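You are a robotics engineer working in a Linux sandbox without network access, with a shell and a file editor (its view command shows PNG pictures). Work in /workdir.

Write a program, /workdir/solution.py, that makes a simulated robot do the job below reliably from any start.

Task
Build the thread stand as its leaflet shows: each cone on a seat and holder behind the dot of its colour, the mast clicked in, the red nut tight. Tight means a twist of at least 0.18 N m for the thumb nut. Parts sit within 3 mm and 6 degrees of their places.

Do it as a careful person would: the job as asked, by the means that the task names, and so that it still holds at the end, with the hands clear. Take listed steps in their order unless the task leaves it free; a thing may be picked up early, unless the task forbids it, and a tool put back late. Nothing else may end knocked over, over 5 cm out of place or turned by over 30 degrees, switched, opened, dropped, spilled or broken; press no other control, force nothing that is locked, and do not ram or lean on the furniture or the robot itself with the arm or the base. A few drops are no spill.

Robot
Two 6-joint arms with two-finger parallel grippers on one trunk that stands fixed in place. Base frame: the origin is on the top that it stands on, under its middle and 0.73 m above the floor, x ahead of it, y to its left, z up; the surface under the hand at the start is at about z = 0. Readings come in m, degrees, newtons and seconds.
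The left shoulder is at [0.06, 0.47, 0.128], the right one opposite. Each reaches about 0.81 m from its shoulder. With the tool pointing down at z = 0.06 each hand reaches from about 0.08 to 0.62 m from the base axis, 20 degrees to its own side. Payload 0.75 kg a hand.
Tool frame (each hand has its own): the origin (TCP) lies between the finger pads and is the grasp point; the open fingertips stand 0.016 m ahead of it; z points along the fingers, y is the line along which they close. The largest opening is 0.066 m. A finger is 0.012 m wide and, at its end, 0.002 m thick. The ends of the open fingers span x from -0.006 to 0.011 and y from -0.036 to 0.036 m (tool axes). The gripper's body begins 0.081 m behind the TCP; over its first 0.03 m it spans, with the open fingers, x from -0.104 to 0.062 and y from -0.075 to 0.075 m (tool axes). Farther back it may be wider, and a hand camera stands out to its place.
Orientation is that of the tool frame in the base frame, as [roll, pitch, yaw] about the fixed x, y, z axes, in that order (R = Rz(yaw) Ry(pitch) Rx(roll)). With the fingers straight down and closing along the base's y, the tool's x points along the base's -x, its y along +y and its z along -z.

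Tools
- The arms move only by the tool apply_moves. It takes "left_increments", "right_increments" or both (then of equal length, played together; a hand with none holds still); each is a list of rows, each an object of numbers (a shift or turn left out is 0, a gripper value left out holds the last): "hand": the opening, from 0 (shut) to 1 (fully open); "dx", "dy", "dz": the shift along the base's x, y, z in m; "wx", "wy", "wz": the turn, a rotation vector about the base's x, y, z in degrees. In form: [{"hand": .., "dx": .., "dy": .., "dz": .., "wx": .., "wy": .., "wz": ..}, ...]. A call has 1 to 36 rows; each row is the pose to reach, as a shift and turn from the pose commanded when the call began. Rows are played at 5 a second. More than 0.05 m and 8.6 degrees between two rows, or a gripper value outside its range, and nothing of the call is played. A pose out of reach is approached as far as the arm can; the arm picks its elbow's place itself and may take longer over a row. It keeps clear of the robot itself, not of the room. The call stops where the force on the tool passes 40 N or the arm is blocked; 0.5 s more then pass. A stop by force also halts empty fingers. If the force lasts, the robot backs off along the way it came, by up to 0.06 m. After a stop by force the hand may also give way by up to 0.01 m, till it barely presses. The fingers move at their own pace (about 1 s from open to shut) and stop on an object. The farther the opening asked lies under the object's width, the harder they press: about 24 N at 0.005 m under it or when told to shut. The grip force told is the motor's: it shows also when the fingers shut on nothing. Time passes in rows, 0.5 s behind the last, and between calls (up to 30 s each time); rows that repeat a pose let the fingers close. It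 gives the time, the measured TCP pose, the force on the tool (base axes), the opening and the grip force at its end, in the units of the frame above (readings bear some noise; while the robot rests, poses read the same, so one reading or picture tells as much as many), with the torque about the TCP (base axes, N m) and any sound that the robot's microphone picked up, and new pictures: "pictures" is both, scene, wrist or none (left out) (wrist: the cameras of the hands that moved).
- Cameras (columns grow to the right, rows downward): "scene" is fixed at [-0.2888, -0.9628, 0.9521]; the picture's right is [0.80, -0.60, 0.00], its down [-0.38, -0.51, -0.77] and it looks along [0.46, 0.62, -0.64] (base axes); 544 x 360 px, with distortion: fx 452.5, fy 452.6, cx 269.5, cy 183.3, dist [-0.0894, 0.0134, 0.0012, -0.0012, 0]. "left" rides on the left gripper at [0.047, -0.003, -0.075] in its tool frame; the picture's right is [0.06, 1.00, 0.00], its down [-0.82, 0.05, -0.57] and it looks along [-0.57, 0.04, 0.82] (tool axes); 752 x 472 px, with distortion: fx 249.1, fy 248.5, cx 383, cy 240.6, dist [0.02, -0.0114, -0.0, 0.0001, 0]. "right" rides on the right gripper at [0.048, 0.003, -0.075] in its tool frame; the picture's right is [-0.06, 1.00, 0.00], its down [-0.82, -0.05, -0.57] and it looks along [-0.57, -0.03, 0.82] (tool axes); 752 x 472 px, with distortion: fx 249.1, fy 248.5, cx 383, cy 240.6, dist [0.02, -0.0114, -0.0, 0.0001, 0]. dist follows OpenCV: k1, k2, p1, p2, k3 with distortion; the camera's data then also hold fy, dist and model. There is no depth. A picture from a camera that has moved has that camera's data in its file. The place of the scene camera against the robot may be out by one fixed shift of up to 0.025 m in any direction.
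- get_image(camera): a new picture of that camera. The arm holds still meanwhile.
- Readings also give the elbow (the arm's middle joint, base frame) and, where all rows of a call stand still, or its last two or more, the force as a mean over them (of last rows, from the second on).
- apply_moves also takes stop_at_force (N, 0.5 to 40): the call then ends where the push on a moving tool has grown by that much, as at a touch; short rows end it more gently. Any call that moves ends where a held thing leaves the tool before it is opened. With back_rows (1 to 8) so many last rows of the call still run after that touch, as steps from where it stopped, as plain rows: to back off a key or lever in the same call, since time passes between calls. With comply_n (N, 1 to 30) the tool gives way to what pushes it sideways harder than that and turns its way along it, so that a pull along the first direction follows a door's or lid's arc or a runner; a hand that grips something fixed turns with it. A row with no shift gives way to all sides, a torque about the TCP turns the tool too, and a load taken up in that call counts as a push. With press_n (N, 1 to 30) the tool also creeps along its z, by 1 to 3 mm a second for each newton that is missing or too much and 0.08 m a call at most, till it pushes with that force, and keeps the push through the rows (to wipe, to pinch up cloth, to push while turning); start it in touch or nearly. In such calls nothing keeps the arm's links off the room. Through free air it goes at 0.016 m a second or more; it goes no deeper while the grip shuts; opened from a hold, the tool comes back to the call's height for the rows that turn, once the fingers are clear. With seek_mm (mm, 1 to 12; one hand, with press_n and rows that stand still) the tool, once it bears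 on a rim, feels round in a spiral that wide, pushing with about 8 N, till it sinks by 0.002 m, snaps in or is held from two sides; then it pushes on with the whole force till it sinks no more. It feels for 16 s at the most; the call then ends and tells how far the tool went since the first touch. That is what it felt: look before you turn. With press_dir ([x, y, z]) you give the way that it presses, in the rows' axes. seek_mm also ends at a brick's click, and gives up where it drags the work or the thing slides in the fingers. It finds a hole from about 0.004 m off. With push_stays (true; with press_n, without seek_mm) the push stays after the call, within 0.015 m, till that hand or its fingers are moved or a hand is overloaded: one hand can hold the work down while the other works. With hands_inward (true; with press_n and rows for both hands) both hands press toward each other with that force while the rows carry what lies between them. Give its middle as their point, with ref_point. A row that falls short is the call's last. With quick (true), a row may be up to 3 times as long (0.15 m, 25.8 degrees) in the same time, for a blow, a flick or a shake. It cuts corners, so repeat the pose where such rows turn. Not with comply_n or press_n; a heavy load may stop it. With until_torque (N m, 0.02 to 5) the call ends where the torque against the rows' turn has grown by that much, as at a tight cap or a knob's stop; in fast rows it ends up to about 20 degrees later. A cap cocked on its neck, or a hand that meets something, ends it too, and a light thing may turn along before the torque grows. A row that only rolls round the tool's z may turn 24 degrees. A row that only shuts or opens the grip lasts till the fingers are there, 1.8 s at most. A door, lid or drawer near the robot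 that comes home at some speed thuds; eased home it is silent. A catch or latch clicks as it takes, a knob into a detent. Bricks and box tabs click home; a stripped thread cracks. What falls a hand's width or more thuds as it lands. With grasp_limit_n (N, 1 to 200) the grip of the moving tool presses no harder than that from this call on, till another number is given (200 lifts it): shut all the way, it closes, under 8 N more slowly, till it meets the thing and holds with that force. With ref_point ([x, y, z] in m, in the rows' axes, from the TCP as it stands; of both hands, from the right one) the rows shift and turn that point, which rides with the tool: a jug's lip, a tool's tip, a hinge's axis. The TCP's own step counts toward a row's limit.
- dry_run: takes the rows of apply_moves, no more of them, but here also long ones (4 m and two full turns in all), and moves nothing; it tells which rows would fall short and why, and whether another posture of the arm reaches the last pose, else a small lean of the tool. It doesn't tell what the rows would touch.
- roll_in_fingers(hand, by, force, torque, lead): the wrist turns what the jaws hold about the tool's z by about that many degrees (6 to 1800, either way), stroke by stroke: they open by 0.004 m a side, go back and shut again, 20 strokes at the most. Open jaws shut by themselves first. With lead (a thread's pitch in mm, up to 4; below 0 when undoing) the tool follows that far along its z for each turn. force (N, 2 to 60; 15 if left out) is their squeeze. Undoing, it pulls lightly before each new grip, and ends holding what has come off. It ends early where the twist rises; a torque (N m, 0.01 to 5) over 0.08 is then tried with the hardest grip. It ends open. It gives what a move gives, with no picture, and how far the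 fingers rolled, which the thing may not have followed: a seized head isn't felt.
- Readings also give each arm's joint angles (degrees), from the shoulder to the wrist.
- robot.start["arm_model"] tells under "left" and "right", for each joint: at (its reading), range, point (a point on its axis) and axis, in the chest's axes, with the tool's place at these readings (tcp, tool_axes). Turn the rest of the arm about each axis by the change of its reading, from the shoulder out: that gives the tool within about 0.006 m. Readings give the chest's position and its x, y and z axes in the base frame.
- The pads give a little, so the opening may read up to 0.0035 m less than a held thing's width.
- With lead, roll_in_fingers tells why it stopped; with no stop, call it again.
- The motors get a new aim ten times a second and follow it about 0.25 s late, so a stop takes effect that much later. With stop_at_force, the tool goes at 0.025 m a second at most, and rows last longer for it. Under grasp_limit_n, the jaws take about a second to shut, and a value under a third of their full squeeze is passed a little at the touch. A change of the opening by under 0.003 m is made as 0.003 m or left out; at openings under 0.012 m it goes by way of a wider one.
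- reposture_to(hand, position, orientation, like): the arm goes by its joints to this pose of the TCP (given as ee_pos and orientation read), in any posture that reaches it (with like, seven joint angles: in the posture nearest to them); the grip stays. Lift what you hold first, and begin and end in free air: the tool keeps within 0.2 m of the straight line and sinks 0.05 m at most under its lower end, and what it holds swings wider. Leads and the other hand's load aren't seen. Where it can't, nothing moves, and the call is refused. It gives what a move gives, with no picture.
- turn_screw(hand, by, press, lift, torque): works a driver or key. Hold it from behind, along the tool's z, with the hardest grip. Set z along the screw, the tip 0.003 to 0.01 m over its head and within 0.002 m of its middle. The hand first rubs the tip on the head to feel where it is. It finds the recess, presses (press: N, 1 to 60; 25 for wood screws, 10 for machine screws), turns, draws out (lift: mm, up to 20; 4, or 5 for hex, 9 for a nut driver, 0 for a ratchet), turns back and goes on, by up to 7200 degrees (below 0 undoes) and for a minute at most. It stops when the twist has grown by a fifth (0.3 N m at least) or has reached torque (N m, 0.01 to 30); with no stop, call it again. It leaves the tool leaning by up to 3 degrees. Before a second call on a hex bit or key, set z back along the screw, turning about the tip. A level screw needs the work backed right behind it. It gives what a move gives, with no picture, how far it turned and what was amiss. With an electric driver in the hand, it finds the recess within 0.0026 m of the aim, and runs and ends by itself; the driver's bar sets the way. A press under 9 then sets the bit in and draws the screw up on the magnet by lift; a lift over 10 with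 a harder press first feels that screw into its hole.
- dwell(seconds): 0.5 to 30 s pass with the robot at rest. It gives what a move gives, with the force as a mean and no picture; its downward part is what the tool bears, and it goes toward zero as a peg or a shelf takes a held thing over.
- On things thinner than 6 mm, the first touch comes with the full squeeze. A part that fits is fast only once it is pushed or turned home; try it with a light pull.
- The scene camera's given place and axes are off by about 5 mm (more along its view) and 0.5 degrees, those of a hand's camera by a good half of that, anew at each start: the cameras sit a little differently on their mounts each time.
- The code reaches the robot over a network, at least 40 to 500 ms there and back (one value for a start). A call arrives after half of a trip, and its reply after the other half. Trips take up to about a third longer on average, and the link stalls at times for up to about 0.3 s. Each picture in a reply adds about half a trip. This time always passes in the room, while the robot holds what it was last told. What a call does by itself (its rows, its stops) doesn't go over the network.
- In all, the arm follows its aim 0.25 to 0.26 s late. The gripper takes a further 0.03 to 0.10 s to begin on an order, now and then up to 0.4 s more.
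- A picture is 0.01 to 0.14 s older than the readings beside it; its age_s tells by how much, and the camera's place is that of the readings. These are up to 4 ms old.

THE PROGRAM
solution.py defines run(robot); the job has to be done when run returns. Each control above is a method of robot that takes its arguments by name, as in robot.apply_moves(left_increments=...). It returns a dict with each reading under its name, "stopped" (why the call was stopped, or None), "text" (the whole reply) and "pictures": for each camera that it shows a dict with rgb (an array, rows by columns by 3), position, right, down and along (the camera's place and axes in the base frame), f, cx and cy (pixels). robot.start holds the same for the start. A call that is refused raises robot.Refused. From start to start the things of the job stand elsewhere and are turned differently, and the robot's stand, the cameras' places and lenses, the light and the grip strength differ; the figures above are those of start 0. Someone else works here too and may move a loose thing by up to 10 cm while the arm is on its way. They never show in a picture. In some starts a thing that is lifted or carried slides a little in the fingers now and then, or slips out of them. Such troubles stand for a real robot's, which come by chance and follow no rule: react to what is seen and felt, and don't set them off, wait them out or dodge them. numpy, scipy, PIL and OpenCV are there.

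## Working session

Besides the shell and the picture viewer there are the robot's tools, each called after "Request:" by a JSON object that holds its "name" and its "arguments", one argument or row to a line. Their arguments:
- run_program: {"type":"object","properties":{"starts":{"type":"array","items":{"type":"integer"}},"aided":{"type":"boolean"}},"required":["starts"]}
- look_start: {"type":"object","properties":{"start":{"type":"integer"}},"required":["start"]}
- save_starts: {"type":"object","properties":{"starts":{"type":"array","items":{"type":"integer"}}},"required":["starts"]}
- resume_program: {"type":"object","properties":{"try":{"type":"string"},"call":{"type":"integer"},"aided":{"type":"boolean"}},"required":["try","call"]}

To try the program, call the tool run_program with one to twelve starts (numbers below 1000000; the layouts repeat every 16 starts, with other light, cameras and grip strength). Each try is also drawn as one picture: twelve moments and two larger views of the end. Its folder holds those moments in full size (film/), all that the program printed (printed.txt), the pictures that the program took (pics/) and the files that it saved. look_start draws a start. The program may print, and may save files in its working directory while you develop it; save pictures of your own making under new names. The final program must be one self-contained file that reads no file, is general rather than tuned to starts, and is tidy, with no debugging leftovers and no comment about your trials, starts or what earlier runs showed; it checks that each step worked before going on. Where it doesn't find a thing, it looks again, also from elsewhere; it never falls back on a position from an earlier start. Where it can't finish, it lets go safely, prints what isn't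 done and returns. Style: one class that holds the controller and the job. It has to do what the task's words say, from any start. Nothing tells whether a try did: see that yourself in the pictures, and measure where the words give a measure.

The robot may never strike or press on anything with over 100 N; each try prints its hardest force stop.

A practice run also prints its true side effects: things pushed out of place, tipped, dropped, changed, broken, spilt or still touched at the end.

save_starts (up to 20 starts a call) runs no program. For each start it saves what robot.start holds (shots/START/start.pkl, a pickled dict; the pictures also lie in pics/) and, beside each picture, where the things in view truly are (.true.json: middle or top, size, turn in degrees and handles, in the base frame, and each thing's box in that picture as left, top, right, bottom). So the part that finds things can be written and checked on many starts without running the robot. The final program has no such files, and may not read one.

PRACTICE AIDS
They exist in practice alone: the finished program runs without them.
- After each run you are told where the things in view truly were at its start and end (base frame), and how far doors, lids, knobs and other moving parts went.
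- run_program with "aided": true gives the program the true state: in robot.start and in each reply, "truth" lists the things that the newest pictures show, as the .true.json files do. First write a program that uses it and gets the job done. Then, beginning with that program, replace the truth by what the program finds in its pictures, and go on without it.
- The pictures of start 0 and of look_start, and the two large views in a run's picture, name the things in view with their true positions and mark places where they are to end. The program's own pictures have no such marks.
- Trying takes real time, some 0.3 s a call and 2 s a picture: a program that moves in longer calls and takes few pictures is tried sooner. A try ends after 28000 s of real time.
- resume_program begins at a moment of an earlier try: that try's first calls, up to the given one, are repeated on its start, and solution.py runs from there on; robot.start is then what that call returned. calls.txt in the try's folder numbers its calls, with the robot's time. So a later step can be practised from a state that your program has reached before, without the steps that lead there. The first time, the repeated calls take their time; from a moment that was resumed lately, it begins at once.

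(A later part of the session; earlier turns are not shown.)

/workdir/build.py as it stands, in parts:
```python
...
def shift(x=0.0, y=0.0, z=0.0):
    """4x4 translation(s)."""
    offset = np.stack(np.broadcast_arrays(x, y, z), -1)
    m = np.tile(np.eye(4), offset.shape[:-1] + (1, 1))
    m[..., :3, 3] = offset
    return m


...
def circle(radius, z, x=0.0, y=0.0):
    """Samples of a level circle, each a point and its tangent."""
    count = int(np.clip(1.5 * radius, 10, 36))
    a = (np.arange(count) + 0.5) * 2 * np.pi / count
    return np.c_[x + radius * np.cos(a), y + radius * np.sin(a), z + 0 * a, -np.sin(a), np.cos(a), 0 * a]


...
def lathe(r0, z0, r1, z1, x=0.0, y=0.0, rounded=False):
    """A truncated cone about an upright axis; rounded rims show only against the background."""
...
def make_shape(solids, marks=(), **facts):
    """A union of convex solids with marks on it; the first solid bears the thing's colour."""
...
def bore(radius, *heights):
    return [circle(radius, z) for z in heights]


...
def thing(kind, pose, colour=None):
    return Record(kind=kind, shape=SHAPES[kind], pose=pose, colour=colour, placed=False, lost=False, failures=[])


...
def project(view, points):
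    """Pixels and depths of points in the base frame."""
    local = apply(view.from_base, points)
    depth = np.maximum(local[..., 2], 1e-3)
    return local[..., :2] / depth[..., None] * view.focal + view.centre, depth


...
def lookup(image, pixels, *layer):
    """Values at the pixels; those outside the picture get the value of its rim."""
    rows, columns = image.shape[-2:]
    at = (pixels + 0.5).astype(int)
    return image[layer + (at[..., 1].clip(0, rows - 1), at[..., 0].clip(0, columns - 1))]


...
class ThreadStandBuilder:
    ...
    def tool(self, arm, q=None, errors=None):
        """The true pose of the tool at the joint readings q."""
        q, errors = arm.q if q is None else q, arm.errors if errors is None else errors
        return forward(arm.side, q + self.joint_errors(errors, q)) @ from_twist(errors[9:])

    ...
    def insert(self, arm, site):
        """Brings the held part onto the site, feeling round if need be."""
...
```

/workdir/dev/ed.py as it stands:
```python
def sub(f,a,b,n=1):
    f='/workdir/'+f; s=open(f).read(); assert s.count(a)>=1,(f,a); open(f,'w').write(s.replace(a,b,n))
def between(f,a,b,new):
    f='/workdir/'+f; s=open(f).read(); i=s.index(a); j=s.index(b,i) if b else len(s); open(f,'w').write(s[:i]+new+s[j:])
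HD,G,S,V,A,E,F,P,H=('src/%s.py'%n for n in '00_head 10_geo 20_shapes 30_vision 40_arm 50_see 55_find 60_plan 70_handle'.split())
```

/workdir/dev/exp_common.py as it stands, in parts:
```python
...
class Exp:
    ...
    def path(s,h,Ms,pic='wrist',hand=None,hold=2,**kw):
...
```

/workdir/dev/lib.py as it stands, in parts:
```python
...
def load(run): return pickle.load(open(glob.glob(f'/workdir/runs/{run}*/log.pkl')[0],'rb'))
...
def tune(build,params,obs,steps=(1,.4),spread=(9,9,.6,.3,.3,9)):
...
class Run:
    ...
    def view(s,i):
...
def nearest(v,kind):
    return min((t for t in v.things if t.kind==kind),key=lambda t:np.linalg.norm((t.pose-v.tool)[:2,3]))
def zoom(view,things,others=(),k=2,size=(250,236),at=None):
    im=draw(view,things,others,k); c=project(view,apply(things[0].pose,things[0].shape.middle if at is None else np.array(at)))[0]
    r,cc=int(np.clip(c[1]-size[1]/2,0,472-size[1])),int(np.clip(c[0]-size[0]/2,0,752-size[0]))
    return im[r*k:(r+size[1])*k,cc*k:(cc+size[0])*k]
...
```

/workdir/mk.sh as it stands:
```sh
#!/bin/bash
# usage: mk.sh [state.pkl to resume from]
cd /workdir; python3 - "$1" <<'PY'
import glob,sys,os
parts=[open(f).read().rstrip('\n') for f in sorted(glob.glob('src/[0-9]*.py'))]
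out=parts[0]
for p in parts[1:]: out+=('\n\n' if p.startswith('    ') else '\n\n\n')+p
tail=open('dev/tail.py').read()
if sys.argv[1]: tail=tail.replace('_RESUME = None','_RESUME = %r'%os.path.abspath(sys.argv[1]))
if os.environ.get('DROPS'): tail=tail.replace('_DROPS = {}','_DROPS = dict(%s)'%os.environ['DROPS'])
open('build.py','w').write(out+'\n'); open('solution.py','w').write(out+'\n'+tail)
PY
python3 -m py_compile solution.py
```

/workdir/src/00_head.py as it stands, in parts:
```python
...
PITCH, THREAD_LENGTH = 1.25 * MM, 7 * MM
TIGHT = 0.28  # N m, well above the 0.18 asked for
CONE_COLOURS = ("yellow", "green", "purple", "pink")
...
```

View /workdir/runs/022_start15/film.png

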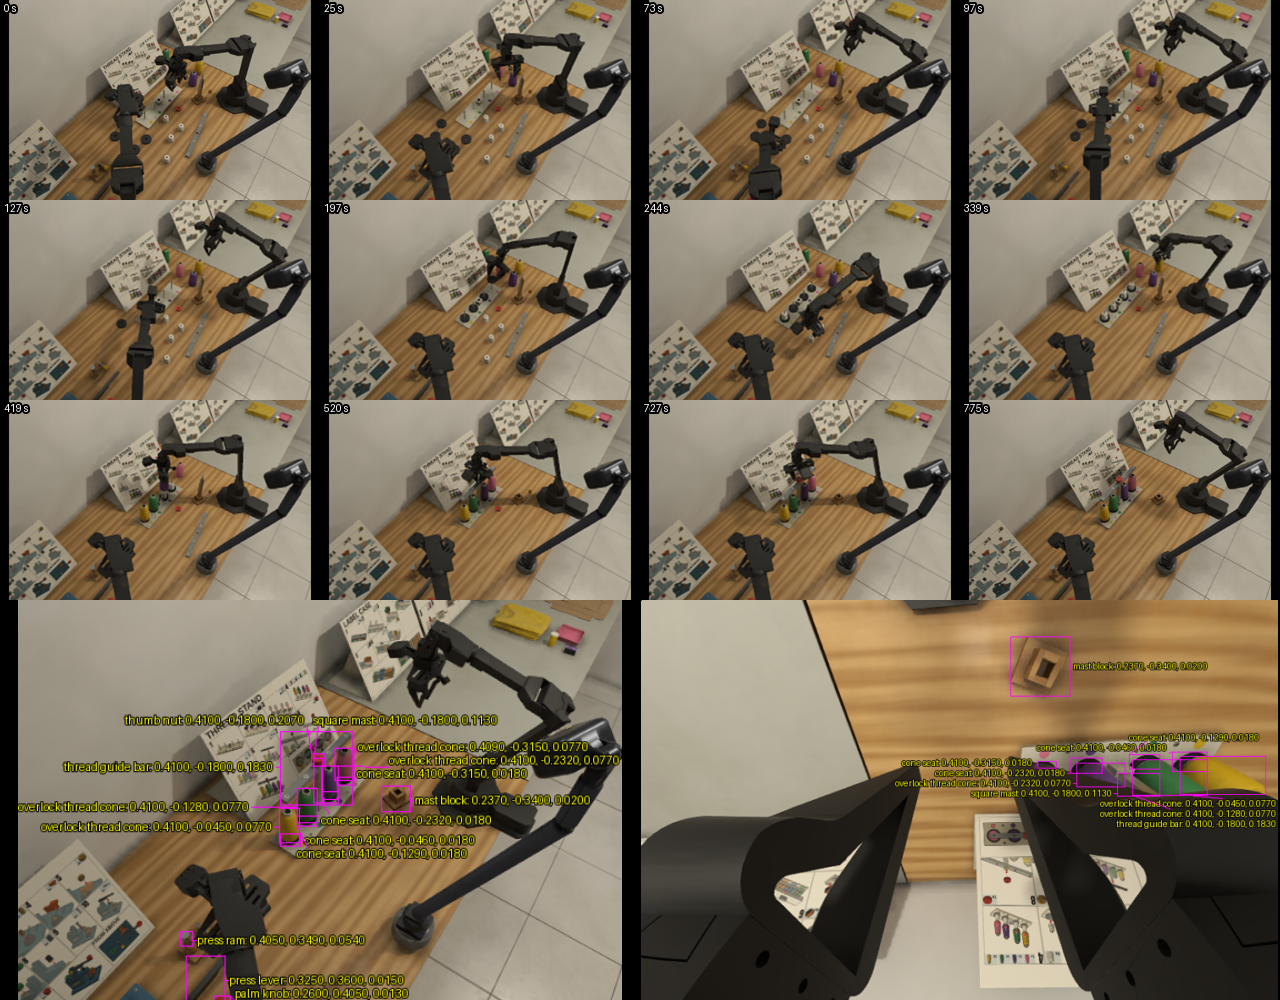

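```bash
cd /workdir && for d in runs/020_* runs/022_*; do echo -n "$(basename $d): drag "; grep " turn " $d/dbg.txt | awk '{printf "%s ", $(NF-1)}' | cut -c1-110 | tr -d '\n'; echo -n " | "; grep " tight " $d/dbg.txt | awk '{printf "%s@%s ", $4,$5}'; echo; done; dev/x <<'E'
for r in ('022_start15','022_start32','022_start14'):
    c=load(r); 
    print(r,[round(x[2]['right_grip_force'],1) for x in c[-14:-4]], set(w for x in c for w in x[2]['text'].split('heard')[1:]))
E
```

```text
020_start10: drag 0.02 -0.09 0.07 -0.08 -0.11 -0.08 -0.08 -0.04 -0.08 -0.05 -0.02 -0.04 -0.0 0.0 -0.02 -0.31  | 0.4@-30 0.57@-27 
020_start5: drag 0.06 0.02 0.01 0.08 0.02 0.1 0.05 -0.24  | 0.38@113 0.5@116 
020_start6: drag 0.07 0.02 0.02 0.11 0.07 0.08 0.05 -0.01 0.06 0.08 0.06 0.12 0.07 0.02 -0.1 -0.12  | 0.11@-72 0.1@-69 0.08@-67 0.12@-64 0.16@-61 0.24@-58 0.21@-55 0.15@-52 0.3@-87 0.42@-84 
020_start7: drag 0.04 0.07 0.08 0.03 0.08 0.04 0.1 -0.16  | 0.3@90 0.33@92 
020_start8: drag 0.08 0.08 0.04 0.03 0.04 0.06 0.08 -0.25  | 0.2@56 0.25@59 0.28@62 0.33@64 
020_start9: drag 0.03 0.04 0.02 0.06 0.08 0.05 0.1 -0.24  | 0.28@47 0.43@50 
022_start13: drag 0.07 0.06 0.04 0.05 0.04 0.07 0.06 -0.28  | 0.26@110 0.51@113 0.61@115 
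022_start14: drag 0.07 0.04 0.04 0.06 0.03 0.06 0.07 -0.3  | 0.32@72 0.38@75 
022_start15: drag 0.09 0.03 0.03 0.04 0.05 0.07 0.09 -0.18  | 0.21@64 0.28@67 0.29@70 0.3@73 
022_start32: drag 0.07 0.03 0.03 0.04 0.06 0.05 0.01 -0.23  | 0.15@83 0.18@86 0.3@89 0.25@92 0.27@95 0.39@98 0.38@101 
022_start34: drag 0.05 0.07 0.07 0.06 0.08 0.05 0.11 -0.16  | 0.16@92 0.21@95 0.27@98 0.3@101 0.28@104 0.3@107 0.42@109 
022_start35: drag 0.06 0.07 0.06 0.07 0.07 0.06 0.05 -0.17  | 0.37@112 0.37@115 
022_start15 [29.9, 0.0, 0.1, 0.0, 28.9, 29.1, 28.8, 29.0, 28.7, 29.6] {': snap'}
022_start32 [0.0, 33.1, 33.4, 33.0, 33.0, 32.7, 33.3, 33.6, 32.4, 33.3] {': snap'}
022_start14 [22.1, 22.1, 22.5, 0.0, 0.1, 0.0, 22.2, 21.6, 21.2, 21.5] {': snap'}
```

```bash
cd /workdir && sed -i 's/^TIGHT = 0.28 /TIGHT = 0.32 /' src/00_head.py && DROPS="seat=1,holder=1,cone=1,mast=1,bar=1,collar=1,nut=1" ./mk.sh && echo ok
```

```text
ok
```

Request:
{"name": "run_program", "arguments": {
  "starts": [43,44,49,52],
  "aided": true
}}

```text
start 43: the program ran to its end; ended at 1080 s after 492 calls; force stops 0; side effects: none; picture: runs/023_start43/film.png
truly, at the start (base frame, m): cone seat middle [0.264, 0.096, 0.006], turned -113.0 degrees; cone holder middle [0.291, 0.185, 0.021], turned -107.0 degrees; overlock thread cone middle [0.278, -0.44, 0.054], turned -61.0 degrees; cone seat middle [0.272, 0.28, 0.006], turned -70.0 degrees; cone holder middle [0.157, 0.164, 0.021], turned -75.0 degrees; overlock thread cone middle [0.494, -0.437, 0.054], turned -69.0 degrees; cone seat middle [0.375, 0.162, 0.006], turned -103.0 degrees; cone holder middle [0.243, -0.027, 0.021], turned -84.0 degrees; overlock thread cone middle [0.296, -0.352, 0.054], turned 168.0 degrees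; cone seat middle [0.449, 0.259, 0.006], turned -2.0 degrees; cone holder middle [0.188, 0.034, 0.021], turned -84.0 degrees; overlock thread cone middle [0.384, -0.346, 0.054], turned -94.0 degrees; thread guide bar middle [0.123, -0.048, 0.006], turned -97.0 degrees; brass collar middle [0.196, -0.426, 0.005], turned -103.0 degrees; thumb nut middle [0.191, -0.123, 0.008], turned -95.0 degrees; thread stand leaflet middle [0.544, -0.01, 0.133], turned -93.0 degrees
truly, at the end (base frame, m): cone seat middle [0.36, -0.214, 0.018], turned -69.0 degrees; overlock thread cone middle [0.358, 0.055, 0.077], turned 11.0 degrees; cone seat middle [0.36, 0.054, 0.018], turned 86.0 degrees; overlock thread cone middle [0.359, -0.029, 0.077], turned -9.0 degrees; cone seat middle [0.361, -0.132, 0.018], turned -57.0 degrees; overlock thread cone middle [0.36, -0.132, 0.077], turned -176.0 degrees; cone seat middle [0.36, -0.029, 0.018], turned -1.0 degrees; overlock thread cone middle [0.36, -0.214, 0.077], turned -79.0 degrees; thread guide bar middle [0.36, -0.08, 0.183], turned -91.0 degrees; brass collar middle [0.36, -0.08, 0.194], turned 91.0 degrees; square mast middle [0.36, -0.08, 0.113], turned 0.0 degrees; thumb nut middle [0.362, -0.038, 0.197], turned -105.0 degrees; press ram middle [0.355, 0.449, 0.054], turned -90.0 degrees; pivot pin middle [0.355, 0.399, 0.03], turned -90.0 degrees; mast block middle [0.192, -0.313, 0.02], turned -67.0 degrees; press lever middle [0.275, 0.46, 0.015], turned -90.0 degrees
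Starting the step anew: the seat slipped out of the fingers.
Starting the step anew: the holder slipped out of the fingers.
Starting the step anew: the cone slipped out of the fingers.
Starting the step anew: the mast slipped out of the fingers.
Starting the step anew: the bar slipped out of the fingers.
Starting the step anew: the collar slipped out of the fingers.
Starting the step anew: the nut slipped out of the fingers.
Starting the step anew: the nut slipped out of the fingers.
Not finished: the nut is lost. Not in place: nut.
real 750 cpu 128

start 44: the program ran to its end; ended at 1262 s after 621 calls; force stops 0; side effects: none; picture: runs/023_start44/film.png
truly, at the start (base frame, m): cone seat middle [0.335, 0.091, 0.006], turned -82.0 degrees; cone holder middle [0.173, 0.131, 0.021], turned 112.0 degrees; overlock thread cone middle [0.343, -0.494, 0.054], turned -94.0 degrees; cone seat middle [0.363, 0.204, 0.006], turned -87.0 degrees; cone holder middle [0.302, -0.004, 0.021], turned -121.0 degrees; overlock thread cone middle [0.573, -0.433, 0.054], turned -93.0 degrees; cone seat middle [0.411, 0.097, 0.006], turned -85.0 degrees; cone holder middle [0.288, -0.084, 0.021], turned -89.0 degrees; overlock thread cone middle [0.376, -0.361, 0.054], turned -88.0 degrees; cone seat middle [0.464, 0.226, 0.006], turned 26.0 degrees; cone holder middle [0.242, -0.02, 0.021], turned -89.0 degrees; overlock thread cone middle [0.471, -0.397, 0.054], turned -96.0 degrees; thread guide bar middle [0.148, -0.088, 0.006], turned 73.0 degrees; brass collar middle [0.481, -0.193, 0.005], turned 79.0 degrees; square mast middle [0.245, -0.326, 0.111], turned -114.0 degrees; thumb nut middle [0.303, -0.187, 0.008], turned 7.0 degrees
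truly, at the end (base frame, m): cone seat middle [0.41, -0.264, 0.018], turned 143.0 degrees; cone holder middle [0.409, 0.004, 0.044], turned 120.0 degrees; overlock thread cone middle [0.409, 0.004, 0.077], turned -89.0 degrees; cone seat middle [0.411, -0.078, 0.018], turned -146.0 degrees; cone holder middle [0.41, -0.077, 0.044], turned -96.0 degrees; overlock thread cone middle [0.41, -0.077, 0.077], turned -48.0 degrees; cone seat middle [0.41, -0.182, 0.018], turned -11.0 degrees; cone holder middle [0.41, -0.264, 0.044], turned -134.0 degrees; overlock thread cone middle [0.41, -0.184, 0.077], turned -62.0 degrees; cone seat middle [0.41, 0.004, 0.018], turned -27.0 degrees; overlock thread cone middle [0.409, -0.263, 0.077], turned -80.0 degrees; thread guide bar middle [0.41, -0.129, 0.184], turned 90.0 degrees; brass collar middle [0.41, -0.129, 0.195], turned 94.0 degrees; square mast middle [0.41, -0.13, 0.114], turned -179.0 degrees; thumb nut middle [0.41, -0.13, 0.208], turned -21.0 degrees; press ram middle [0.405, 0.399, 0.054], turned -90.0 degrees
Starting the step anew: the seat slipped out of the fingers.
Starting the step anew: the holder slipped out of the fingers.
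Starting the step anew: the collar slipped out of the fingers.
Starting the step anew: the cone slipped out of the fingers.
Starting the step anew: the mast slipped out of the fingers.
Starting the step anew: the mast does not go in.
Starting the step anew: the bar slipped out of the fingers.
Starting the step anew: the nut slipped out of the fingers.
The thread stand is built.
real 886 cpu 91

start 49: the program ran to its end; ended at 843 s after 427 calls; force stops 3, the hardest at 50 N; side effects: none; picture: runs/023_start49/film.png
truly, at the start (base frame, m): cone seat middle [0.295, 0.189, 0.006], turned -89.0 degrees; cone holder middle [0.144, 0.136, 0.021], turned -90.0 degrees; overlock thread cone middle [0.271, -0.42, 0.054], turned -107.0 degrees; cone seat middle [0.346, 0.277, 0.006], turned -93.0 degrees; cone holder middle [0.145, 0.071, 0.021], turned -90.0 degrees; overlock thread cone middle [0.399, -0.398, 0.054], turned -89.0 degrees; cone seat middle [0.426, 0.155, 0.006], turned -90.0 degrees; cone holder middle [0.254, 0.064, 0.021], turned -87.0 degrees; overlock thread cone middle [0.262, -0.284, 0.054], turned -76.0 degrees; cone seat middle [0.563, 0.199, 0.006], turned -127.0 degrees; cone holder middle [0.226, -0.052, 0.021], turned -102.0 degrees; overlock thread cone middle [0.344, -0.311, 0.054], turned -100.0 degrees; thread guide bar middle [0.322, -0.06, 0.006], turned -90.0 degrees; brass collar middle [0.116, -0.019, 0.005], turned -26.0 degrees; square mast middle [0.135, -0.192, 0.111], turned -109.0 degrees; thumb nut middle [0.258, -0.208, 0.008], turned -50.0 degrees
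truly, at the end (base frame, m): cone seat middle [0.41, -0.132, 0.018], turned -89.0 degrees; cone holder middle [0.41, 0.054, 0.044], turned -154.0 degrees; overlock thread cone middle [0.242, -0.453, 0.023], turned -25.0 degrees; cone seat middle [0.41, 0.054, 0.018], turned 17.0 degrees; cone holder middle [0.41, -0.027, 0.044], turned -89.0 degrees; overlock thread cone middle [0.399, -0.398, 0.054], turned -89.0 degrees; cone seat middle [0.41, -0.214, 0.018], turned -134.0 degrees; cone holder middle [0.41, -0.131, 0.044], turned -105.0 degrees; overlock thread cone middle [0.262, -0.284, 0.054], turned -76.0 degrees; cone seat middle [0.41, -0.027, 0.018], turned -176.0 degrees; cone holder middle [0.41, -0.214, 0.044], turned -147.0 degrees; overlock thread cone middle [0.344, -0.311, 0.054], turned -100.0 degrees; thread guide bar middle [0.273, -0.044, 0.006], turned -91.0 degrees; square mast middle [0.135, -0.192, 0.111], turned -109.0 degrees; thumb nut middle [0.258, -0.208, 0.008], turned -50.0 degrees; press ram middle [0.405, 0.449, 0.054], turned -90.0 degrees
Starting the step anew: the seat is not where it was.
Starting the step anew: the seat slipped out of the fingers.
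Starting the step anew: the holder slipped out of the fingers.
Starting the step anew: the bar slipped out of the fingers.
Starting the step anew: the cone slipped out of the fingers.
Starting the step anew: the fingers missed the cone.
Starting the step anew: the fingers missed the cone.
Starting the step anew: the fingers missed the cone.
Starting the step anew: the fingers missed the cone.
Starting the step anew: the fingers missed the cone.
Starting the step anew: the fingers missed the cone.
Starting the step anew: the fingers missed the cone.
Starting the step anew: the fingers missed the cone.
Starting the step anew: the fingers missed the cone.
Starting the step anew: the fingers missed the cone.
Starting the step anew: the fingers missed the cone.
Not finished: the cone could not be put in place. Not in place: yellow cone, green cone, purple cone, pink cone, mast, bar, collar, nut.
real 540 cpu 80

start 52: the program ran to its end; ended at 679 s after 335 calls; force stops 0; side effects: none; picture: runs/023_start52/film.png
truly, at the start (base frame, m): cone seat middle [0.322, 0.152, 0.006], turned -74.0 degrees; cone holder middle [0.105, 0.052, 0.021], turned -62.0 degrees; overlock thread cone middle [0.353, -0.45, 0.054], turned -61.0 degrees; cone seat middle [0.33, 0.25, 0.006], turned -71.0 degrees; cone holder middle [0.165, 0.107, 0.021], turned -101.0 degrees; overlock thread cone middle [0.466, -0.463, 0.054], turned -66.0 degrees; cone seat middle [0.412, 0.154, 0.006], turned -89.0 degrees; cone holder middle [0.189, 0.047, 0.021], turned -99.0 degrees; overlock thread cone middle [0.249, -0.339, 0.054], turned -56.0 degrees; cone seat middle [0.58, 0.214, 0.006], turned -116.0 degrees; cone holder middle [0.287, -0.039, 0.021],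 turned -121.0 degrees; overlock thread cone middle [0.42, -0.351, 0.054], turned -109.0 degrees; thread guide bar middle [0.164, -0.103, 0.006], turned -3.0 degrees; brass collar middle [0.161, -0.034, 0.005], turned -34.0 degrees; square mast middle [0.16, -0.218, 0.111], turned -96.0 degrees; thumb nut middle [0.296, -0.221, 0.008], turned -96.0 degrees
truly, at the end (base frame, m): cone seat middle [0.41, -0.214, 0.018], turned 1.0 degrees; cone holder middle [0.41, -0.029, 0.044], turned -33.0 degrees; overlock thread cone middle [0.411, 0.054, 0.077], turned -29.0 degrees; cone seat middle [0.41, 0.054, 0.018], turned -43.0 degrees; overlock thread cone middle [0.409, -0.03, 0.077], turned -7.0 degrees; cone seat middle [0.41, -0.132, 0.018], turned -60.0 degrees; overlock thread cone middle [0.41, -0.131, 0.077], turned -41.0 degrees; cone seat middle [0.41, -0.028, 0.018], turned -146.0 degrees; cone holder middle [0.409, -0.214, 0.044], turned -154.0 degrees; overlock thread cone middle [0.409, -0.214, 0.077], turned -95.0 degrees; thread guide bar middle [0.164, -0.103, 0.006], turned -3.0 degrees; brass collar middle [0.161, -0.034, 0.005], turned -34.0 degrees; square mast middle [0.199, -0.062, 0.016], turned 87.0 degrees; thumb nut middle [0.296, -0.221, 0.008], turned -96.0 degrees; press ram middle [0.405, 0.449, 0.054], turned -90.0 degrees; pivot pin middle [0.405, 0.399, 0.03], turned -90.0 degrees
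Starting the step anew: the seat slipped out of the fingers.
Starting the step anew: the holder slipped out of the fingers.
Starting the step anew: the cone slipped out of the fingers.
Starting the step anew: the mast slipped out of the fingers.
Not finished: there is no way to take the mast to its place. Not in place: mast, bar, collar, nut.
real 486 cpu 85
```

```bash
cd /workdir && python3 dev/summ.py 023 | sed -E 's/<[0-9]+ again [^>]*>//g; s/SB the //g; s/slipped out of the fingers/slip/g; s/  +/ /g'; sed -n '/cone slipped/,$p' runs/023_start49/dbg.txt | head -40 | cut -c1-150; echo; tail -45 runs/023_start43/dbg.txt | grep -v "fallen\|again" | cut -c1-150
```

```text
023_start43 seL <38 DROP 13/17> <40 seat slip> <44 F 0.9 [322 141 12 11]> seL-20 seL10 seL30 se20 nr nr hoL <136 DROP 10/13> <138 holder slip> <142 F 0.42 [ 447 -101 31 97]> <144 F 0.61 [308 79 30 96]> <146 F 0.45 [320 78 12 96]> <149 F 0.92 [195 282 16 99]> hoL70 hoL10 <185 placed 0.77 [0 0 3 0 0 0]> ho <205 placed 0.73 [0 0 3 0 0 0]> ho co20 <233 DROP 22/32> <235 cone slip> <239 F 0.81 [ 440 -148 61 34]> co50 np np co10 co co ma <323 DROP 6/22> <325 mast slip> <329 F 0.48 [130 -21 60 112]> <331 F 0.49 [ 434 -139 27 85]> <333 F 0.78 [ 212 -216 81 0]> ma10 ba10 <360 DROP 9/16> <362 bar slip> ba30 co-12 <393 DROP 19/30> <395 collar slip> <399 F 0.69 [ 294 -298 12 98]> co-115 nu <429 DROP 1/26> <431 nut slip> nu10 <443 hand 0.66 [-2 -1 4 0 -5 0]> <456 nut slip> <460 F 0.26 [ 410 -270 16 86]> <462 F 0.14 [453 60 39 113]> <464 F 0 > <467 F 0.16 [ 413 -245 16 91]> <469 F 0.39 [ 313 -217 24 100]> <471 F 0 > <473 F 0 > <476 F 0.23 [ 401 -244 15 94]> <478 F 0.26 [ 390 -278 15 94]> <480 F 0 > <482 F 0 > <485 F 0 > <487 F 0.19 [ 408 -253 29 51]> <489 F 0 > <491 F 0 > UNFINISHED the nut is lost 

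023_start44 seL10 <39 DROP 7/17> <41 seat slip> seL20 seL30 se30 nr nr nr se20 np ho20 <125 DROP 2/18> <127 holder slip> hoL10 ho ho <191 placed 0.72 [ 0 -1 3 0 0 0]> ho co>t <218 hand 0.83 [ -1 0 8 0 -19 0]> <218 DROP 12/28> <220 collar slip> <224 F 0.85 [376 -97 21 32]> co>t co20 <248 DROP 6/31> <250 cone slip> co30 np np co10 co co ma <333 DROP 7/18> <335 mast slip> <339 F 0.63 [ 359 -117 18 100]> <341 F 0.88 [212 -77 16 86]> ma50 np <354 blocked 25> np np <362 blocked 25> np <369 blocked 14> np <376 blocked 26> np np np <388 blocked 26> np <396 blocked 26> np <404 blocked 25> <407 hand 0.9 [-2 0 -3 0 8 0]> np np <412 blocked 27> np np <423 blocked 26> np np np <433 blocked 26> <434 mast does not go in> <443 placed 0.15 [ 2 -2 0 0 0 0]> <445 placed 0.53 [-1 1 5 0 0 -1]> ma ba10 <480 DROP 5/17> <482 bar slip> ba co10 nu <535 DROP 4/27> <537 nut slip> nu10 <549 hand 0.66 [-1 0 3 0 -5 0]> <613 the torque grew by the amount asked; the c> TIGHT True 

023_start49 seL <30 seat is not where it was> seL <38 DROP 13/15> <40 seat slip> seL10 seL20 seL10>t se seL10>t se hoL10 <164 DROP 17/18> <166 holder slip> hoL ho10 ho10 ho ba-12>t <256 DROP 6/13> <258 bar slip> co30 <269 DROP 7/31> <271 cone slip> <275 F 0 > <277 F 0 > <279 F 0.66 [ 242 -458 22 95]> <282 F 0.74 [ 240 -461 20 96]> co-70 <293 grasp [-1 1 34]> <296 fingers missed the cone> co-70 <306 grasp [-1 2 31]> <307 the force on the tool passed its limit at > <309 fingers missed the cone> co70 <319 grasp [ 0 0 37]> <322 fingers missed the cone> co70 <332 grasp [-2 0 40]> <335 fingers missed the cone> co90>t <345 grasp [ 0 0 24]> <348 fingers missed the cone> co-70 <358 grasp [-1 1 29]> <359 the force on the tool passed its limit at > <361 fingers missed the cone> co70 <371 grasp [ 0 3 35]> <374 fingers missed the cone> co90>t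 <384 grasp [ 0 0 21]> <387 fingers missed the cone> co-70 <397 grasp [-1 0 29]> <398 the force on the tool passed its limit at > <400 fingers missed the cone> co70 <410 grasp [-1 0 36]> <413 fingers missed the cone> co90>t <423 grasp [ 0 1 23]> <426 fingers missed the cone> UNFINISHED the cone could not be put in place 

023_start52 seL <37 DROP 4/17> <39 seat slip> seL10 seL20 seL>t se10 se40 hoL10 <143 DROP 15/19> <145 holder slip> <149 F 0.52 [525 18 24 35]> <151 F 0.56 [256 32 17 71]> <153 F 0.9 [259 33 17 95]> hoL70 hoL20 ho ho co30 <238 DROP 5/35> <240 cone slip> co40 np np co10 co co ma10 <324 DROP 3/16> <326 mast slip> <330 F 0.43 [198 -81 13 95]> <332 F 0.46 [ 122 -127 64 116]> <334 F 0.69 [191 -81 17 96]> UNFINISHED there is no way to take the mast to its place 

[271 546s] SETBACK the cone slipped out of the fingers
[273 550s] again 0.42 [ -53.08  -56.66 -133.45]
[275 554s] again 0.19 [ -78.63  -90.56 -133.91]
[275 554s] fallen 0 False
[277 559s] fallen 0 False
[279 563s] again 0.26 [ -95.13  -92.34 -133.35]
[279 563s] fallen 0.66 [ 242.2  -457.83   22.13   95.06]
[282 574s] fallen 0.74 [ 240.44 -460.65   20.28   95.53]
[282 574s] PLAN cone [ 271.14 -419.23] right -70 7.29 cone
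[285 588s] locate cone 0.62 [ 0.22  1.06  3.94  1.89 -1.39  0.05]
[285 588s] again 0.36 [-42.09 -62.93 -26.13]
[287 591s] locate cone 0.69 [ 0.66  1.29 -1.11 -1.44  1.06  0.12]
[293 598s] at grasp [-0.68  0.55 33.55  0.3   0.08 -0.28]
[294 600s] width 0.0
[296 603s] SETBACK the fingers missed the cone
[296 603s] PLAN cone [ 272.02 -416.88] right -70 8.53 cone
[298 608s] locate cone 0.8 [ 1.2   1.9  -0.94 -1.35  0.99  0.06]
[300 611s] locate cone 0.85 [ 0.29  0.08 -0.35 -0.05  0.04 -0.09]
[306 618s] at grasp [-0.73  1.96 31.21  0.06 -0.12  0.53]
[307 619s] STOP apply_moves stopped in row 1 (right hand): the force on the tool passed its limit at 42 N (the readings are from after the stop); the 
[307 619s] width 0.0
[309 623s] SETBACK the fingers missed the cone
[309 623s] PLAN cone [ 273.5  -414.91] right 70 6.87 cone
[311 632s] locate cone 0.77 [ 0.08 -0.42  0.76  0.85 -0.62 -0.08]
[313 635s] locate cone 0.75 [ 0.29 -0.01  0.29  0.19 -0.13 -0.18]
[319 642s] at grasp [-0.27 -0.03 37.19  0.39 -0.04 -0.47]
[320 644s] width 0.0
[322 647s] SETBACK the fingers missed the cone
[322 647s] PLAN cone [ 273.87 -415.34] right 70 9.85 cone
[324 652s] locate cone 0.76 [-0.11  0.03 -0.11 -0.12  0.09  0.05]
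[326 655s] locate cone 0.73 [-0.04 -0.11 -0.05  0.1  -0.08  0.01]
[332 662s] at grasp [-1.51  0.26 40.15  0.12  0.14  0.07]
[333 664s] width 0.0
[335 667s] SETBACK the fingers missed the cone
[335 667s] PLAN cone [ 273.73 -415.42] right 90 7.86 table
[337 673s] locate cone 0.78 [-0.51 -0.62  1.13  0.61 -0.45 -0.13]
[339 676s] locate cone 0.77 [ 0.62  0.81 -0.12 -0.6   0.45  0.  ]
[345 682s] at grasp [-0.14 -0.4  23.53 -0.08  0.52  0.29]
[346 688s] width 28.8
[348 692s] SETBACK the fingers missed the cone

[425 916s] locate nut 0.79 [ 0.18  0.13  0.14  0.12 -0.25 -0.14]
[426 918s] at grasp [ 0.11 -0.81  1.15 -0.32  0.11 -0.13]
[427 919s] width 30.099999999999998
[429 922s] in hand 0.7 33 [-0.05 -0.15  0.04  0.03 -0.12  0.  ]
[429 922s] DROP at row 1 of 26
[431 926s] SETBACK the nut slipped out of the fingers
[433 929s] PLAN nut [ 193.43 -121.33] right 10 4.06 nut
[435 934s] locate nut 0.83 [ 0.59 -0.55  0.45 -0.01 -0.01 -0.  ]
[437 937s] locate nut 0.88 [-0.04  0.14  0.15 -0.01  0.12 -0.  ]
[440 941s] at grasp [ 0.77  0.68  0.64  0.49 -0.27  0.2 ]
[441 942s] width 31.0
[443 945s] wide 0.57 0.66
[443 945s] in hand 0.66 39 [-1.97 -0.68  4.02  0.11 -4.51  0.03]
[445 952s] mast 0.82 213 [-2.42  0.04 -0.19 -0.02  0.08 -0.02]
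[447 955s] in hand 0.64 39 [-0.17  0.09  0.31  0.01  0.12 -0.01]
[447 955s] align [ 0.56  0.88 -0.24  0.04 -0.13 -0.04]
[448 956s] mouth [ 0.12 -0.26  0.05 -0.05  0.12  0.09]
[449 958s] lowered [ 0.52  0.73  3.04  0.39 -0.21 -0.31] 0 [14.7, 17.3, 9.3]
[450 960s] lowered [ 0.42  0.51  7.93  0.87 -0.6   0.05] -5 [12.0, 15.3, 9.2]
[451 961s] lowered [ 0.03  0.61  9.93  0.98 -0.77  0.08] -10 [3.4, 3.1, 18.5]
[452 966s] turn 18 [358.26 -79.23 204.52] 146 [-15.4, -20.4, -11.9] 0.0 0.0301
[456 980s] SETBACK the nut slipped out of the fingers
[491 1076s] UNFINISHED the nut is lost
```

```bash
cd /workdir && for d in runs/020_* runs/022_* runs/023_start44; do echo -n "$(basename $d): "; sed -n '/PLAN nut/,$p' $d/dbg.txt | grep -E "PLAN|wide|lowered| turn " | head -6 | awk '{ if ($3=="PLAN") printf "lean %s ", $(NF-2); else if ($3=="wide") printf "wide %s %s ", $4,$5; else {sub(/^[^]]*\] /,""); gsub(/[][]/," "); if ($1=="turn") printf "T%s ", $5; else printf "L%.1f(%s) ", $4+$8, $8} }'; echo; done; dev/x <<'E'
R=Run('023_start43'); ims=[]
for i in (437,443,445,447):
    v=R.view(i); t=v.held.part if v.held else nearest(v,'nut')
    ims.append(zoom(v,[t],k=3,size=(170,150)))
for i in (429,):
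    v=R.view(i); ims.append(zoom(v,[v.held.part],k=3,size=(170,150)))
v=R.view(447); ims.append(zoom(v,[v.held.part],k=3,size=(170,150))*0)
cv2.imwrite('/tmp/o.png',np.vstack([np.hstack(ims[k:k+3]) for k in (0,3)])[...,::-1])
for i in range(441,458):
    n,k,r=R.calls[i]; t=[x for x in r.get('truth') or [] if 'nut' in x['name']]
    print(i,round(r['right_width'],4),np.array(r['right_ee_pos'])*1000,r['right_contact_force'],r['stopped'] and r['stopped'][:30],t and t[0]['centre'])
c=load('023_start49')
for i in (288,293,307): print(c[i][2]['text'][:420],'\n')
E
```

```text
020_start10: lean 20 L5.7(0) L1.0(-5) T207.13 T203.02 T207.14 
020_start5: lean 0 L1.5(0) T206.74 T205.28 T205.78 T204.73 
020_start6: lean 10 L6.3(0) L0.5(-5) T206.87 T204.52 T198.63 
020_start7: lean 0 L0.0(0) T206.16 T204.25 T205.62 T198.91 
020_start8: lean 0 L0.8(0) T207.05 T203.87 T204.99 T203.17 
020_start9: lean 0 L0.3(0) T206.3 T205.32 T203.04 T201.98 
022_start13: lean 0 L4.0(0) L-1.2(-5) T205.45 T205.24 T204.72 
022_start14: lean 0 L1.9(0) T206.72 T205.38 T204.82 T201.42 
022_start15: lean 0 L3.6(0) L0.8(-5) T206.59 T204.68 T204.96 
022_start32: lean 0 L4.8(0) L0.4(-5) T206.57 T203.99 T205.53 
022_start34: lean 0 L3.0(0) L-0.1(-5) T207.12 T204.32 T206.75 
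022_start35: lean 0 L-0.2(0) T205.78 T203.38 T204.04 T202.79 
023_start44: lean 0 lean 10 wide 0.57 0.66 L3.8(0) L3.5(-5) L-3.6(-10) 
441 0.031 [ 196.4 -123.1   21.5] [4.5, 9.2, -0.6] None [0.196, -0.12, 0.008]
442 0.031 [ 196.  -122.9   40.2] [-0.9, -0.2, -9.2] None [0.196, -0.12, 0.027]
443 0.031 [ 196.1 -122.6   40.6] [-0.1, 0.2, -9.1] None [0.196, -0.119, 0.028]
444 0.031 [383.3 -68.1 250.8] [-14.2, -17.8, -10.7] None [0.384, -0.066, 0.237]
445 0.031 [383.5 -68.1 250.9] [-13.0, -16.0, -9.1] None [0.384, -0.066, 0.237]
446 0.031 [356.1 -84.3 249.7] [15.7, 18.4, 9.5] None [0.356, -0.083, 0.236]
447 0.031 [356.  -84.3 249.8] [14.3, 18.3, 8.9] None [0.356, -0.083, 0.236]
448 0.031 [356.6 -83.7 242.6] [15.2, 17.6, 9.2] None [0.357, -0.082, 0.229]
449 0.031 [357.  -82.7 235.1] [14.7, 17.3, 9.3] None [0.358, -0.081, 0.222]
450 0.031 [356.9 -82.9 235. ] [12.0, 15.3, 9.2] None [0.357, -0.081, 0.221]
451 0.031 [356.5 -82.8 232. ] [3.4, 3.1, 18.5] None [0.357, -0.081, 0.22]
452 0.0301 [360.1 -78.1 229.2] [-15.4, -20.4, -11.9] None [0.36, -0.072, 0.221]
453 0.0432 [360.1 -78.  229.2] [1.8, 2.7, 2.3] None [0.362, -0.038, 0.197]
454 0.0432 [362.6 -81.6 230.9] [-14.4, -17.0, -10.4] None [0.362, -0.038, 0.197]
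455 0.0432 [362.3 -81.  230.7] [-11.9, -16.6, -8.4] None [0.362, -0.038, 0.197]
456 0.0 [362.4 -80.9 230.5] [1.0, -0.1, 3.3] None [0.362, -0.038, 0.197]
457 0.0659 [ 425.  -220.4  208.9] [17.0, 7.6, 1.8] None [0.362, -0.038, 0.197]
time_s: 592.7
left_ee_pos: [0.2218, 0.3366, 0.2963]
left_orientation: [177.7, -0.3, 177.9]
left_contact_force: [4.3, -4.6, 2.9]
left_moment: [-0.08, -0.18, 0.08]
left_width: 0.0658
left_grip_force: 0.0
left_joint angles: [41.1, -25.6, 0.0, 101.8, -1.7, 105.5, 38.5]
left_elbow: [0.0031, 0.5199, 0.4239]
right_ee_pos: [0.2277, -0.4758, 0.0644]
right_orientation: [177.5, 27.0, -132.2]
right_contact_force: [-2.2, -0.2, 10 

time_s: 597.8
left_ee_pos: [0.2216, 0.3371, 0.2961]
left_orientation: [177.7, -0.3, 177.9]
left_contact_force: [3.2, -3.8, 0.8]
left_moment: [-0.04, -0.14, 0.05]
left_width: 0.0658
left_grip_force: 0.1
left_joint angles: [41.0, -25.7, 0.0, 101.9, -1.7, 105.5, 38.5]
left_elbow: [0.002, 0.5201, 0.424]
right_ee_pos: [0.2274, -0.4753, 0.0635]
right_orientation: [177.4, 27.0, -132.3]
right_contact_force: [-0.8, 0.3, 8.3]
 

time_s: 619.4
left_ee_pos: [0.2206, 0.3378, 0.2967]
left_orientation: [177.7, -0.2, 177.9]
left_contact_force: [-1.4, 2.6, -3.0]
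left_mean force: [1.57, -1.75, 0.72]
left_moment: [-0.28, -0.14, -0.03]
left_width: 0.0658
left_grip_force: 0.1
left_joint angles: [41.0, -25.9, 0.0, 101.9, -1.7, 105.6, 38.4]
left_elbow: [0.0009, 0.521, 0.4239]
right_ee_pos: [0.231, -0.4723, 0.0651]
right_orientation: [178.6, 28.0, -130.8] 
```

View /tmp/o.png

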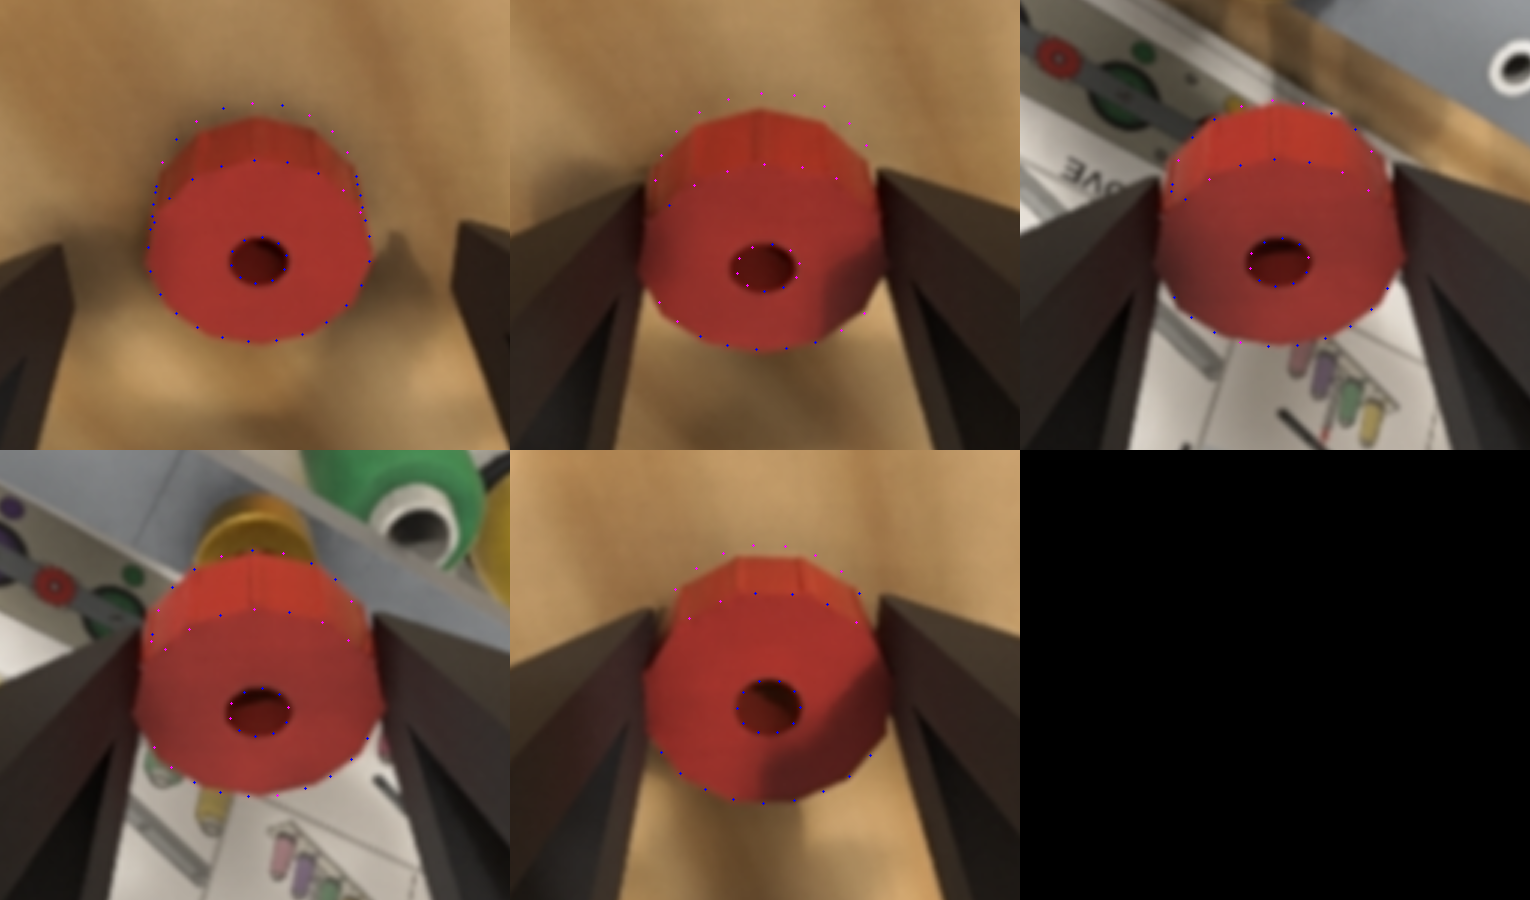

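```bash
cd /workdir && dev/x <<'E'
ims=[];ims2=[]
import re
for r in ('022_start13','022_start35','020_start10','020_start6','023_start44'):
    R=Run(r); 
    for i in sorted(R.looks):
        L=R.looks[i]
        if L['held'] and L['held'][0]=='collar' and R.calls[i-1][0]: 
            j=sorted(R.looks); nx=j[j.index(i)+1]; prev=j[j.index(i)-1]
            if not R.looks[prev]['held']:
                v=R.view(nx); 
                if not v.held: continue
                pose=v.held.pose; v=R.view(i); v.held.part.pose=v.tool@pose
                ims.append(zoom(v,[v.held.part],k=3,size=(120,110)))
R=Run('022_start15')
for i in sorted(R.looks)[:14]:
    v=R.view(i)
    t=thing('nut',shift(.295,-.212,0)); p,d=project(v,t.pose[None,:3,3])
    if 40<p[0,0]<700 and 40<p[0,1]<430 and lookup(v.clear,p)[0]: ims2.append(cv2.resize(zoom(v,[t],k=1,size=(40,36))*0+v.image[int(p[0,1])-22:int(p[0,1])+14,int(p[0,0])-20:int(p[0,0])+20].clip(0,255).astype(np.uint8),(360,330),interpolation=cv2.INTER_CUBIC))
ims=(ims[:8]+[ims[0]*0]*8)[:8]+(ims2+[ims[0]*0]*4)[:4]
cv2.imwrite('/tmp/o.png',np.vstack([np.hstack(ims[k:k+4]) for k in (0,4,8)])[...,::-1])
E
```

```text
(no output)
```

View /tmp/o.png

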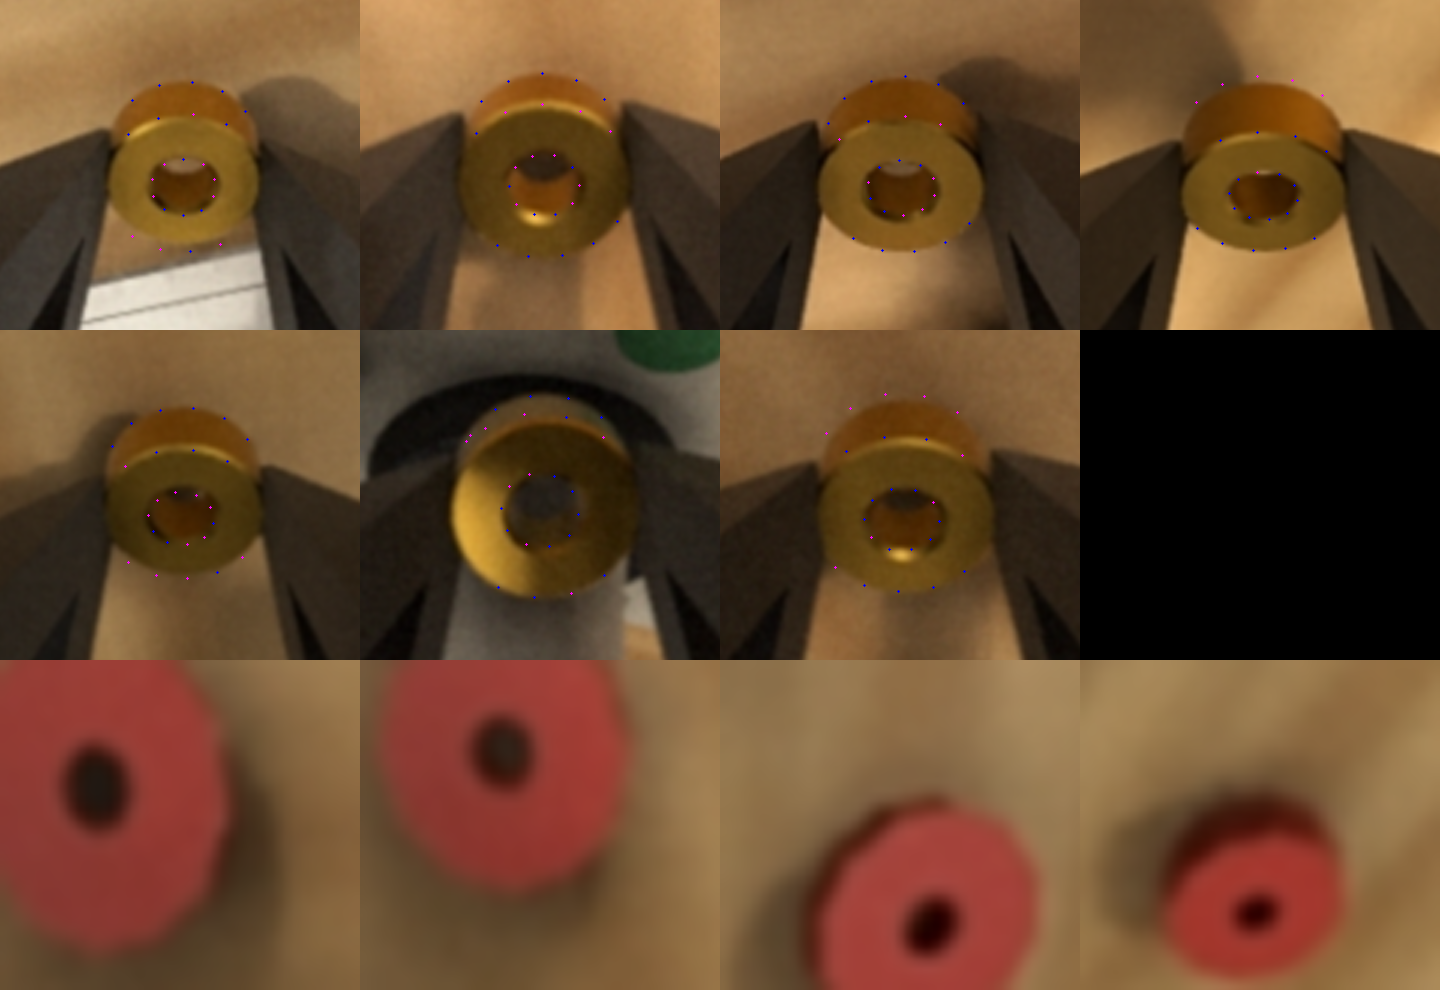

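```bash
cd /workdir && python3 - <<'E'
import sys; sys.path.insert(0,'dev')
from ed import *
sub(S,'count = int(np.clip(1.5 * radius, 10, 36))','count = int(np.clip(1.5 * radius, 10, 36))')
E
dev/x <<'E'
c=load('022_start15')
for t in c[0][2]['truth']:
    if t['name'] in('thumb nut','brass collar'): print({k:v for k,v in t.items() if k!='box'})
obs={'nut':[],'collar':[]}
for r in sorted(glob.glob('/workdir/runs/02[02]_*')):
    R=Run(r.split('/')[-1]); j=sorted(R.looks)
    for a,i in enumerate(j[:-1]):
        L=R.looks[i]
        if L['held'] and L['held'][0] in obs and not R.looks[j[a-1]]['held']:
            k=L['held'][0]
            v=R.view(j[a-1]); t=thing(k,R.view(i).held.part.pose); t=nearest(v,k); v.cache={}; obs[k].append((v,t.pose,'table'))
            v=R.view(i); obs[k].append((v,v.held.part.pose,'hand'))
            v=R.view(j[a+1]); 
            if v.held: obs[k].append((v,v.held.part.pose,'hand'))
for k in obs:
    for v,p,_ in obs[k]: v.arm=None; v.things=None; v.held=None
pickle.dump(obs,open('/tmp/obs.pkl','wb'))
oc=B.circle
def circle(radius,z,x=0.,y=0.):
    count=int(np.clip(3*radius,16,48)); a=(np.arange(count)+.5)*2*np.pi/count
    return np.c_[x+radius*np.cos(a),y+radius*np.sin(a),z+0*a,-np.sin(a),np.cos(a),0*a]
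B.circle=circle
print(len(obs['nut']),len(obs['collar']))
tune(lambda p:make_shape([lathe(15.7,p['z0'],15.7,16),lathe(8,0,8,p['z0'])],bore(p['b'],16)),dict(z0=4,b=4),[o[:2] for o in obs['nut']],(1,.4,.2),(3,3,3,.3,.3,1))
tune(lambda p:make_shape([lathe(p['r0'],p['z0'],p['r1'],10)],bore(p['b'],10)+bore(p['b0'],0)),dict(r0=10.6,r1=10.6,z0=0,b=4.3,b0=4.3),[o[:2] for o in obs['collar']],(.4,.2),(3,3,1.5,.3,.3,1))
E
```

```text
{'name': 'brass collar', 'centre': [0.209, -0.439, 0.005], 'size': [0.022, 0.021, 0.01], 'yaw': -26.0, 'tilt': 0, 'foot_top_z': [0.0, 0.01]}
{'name': 'thumb nut', 'centre': [0.295, -0.212, 0.008], 'size': [0.032, 0.032, 0.016], 'yaw': -95.0, 'tilt': 0, 'foot_top_z': [0.0, 0.016]}
36 45
0.64 {'z0': 4, 'b': 4}
0.66 {'z0': 4, 'b': 4.4}
0.702 {'z0': 3.6, 'b': 4.2}
0.621 {'r0': 11.0, 'r1': 11.4, 'z0': 0.4, 'b': 4.7, 'b0': 4.3}
0.659 {'r0': 11.0, 'r1': 11.2, 'z0': 0.8, 'b': 4.5, 'b0': 4.3}
```

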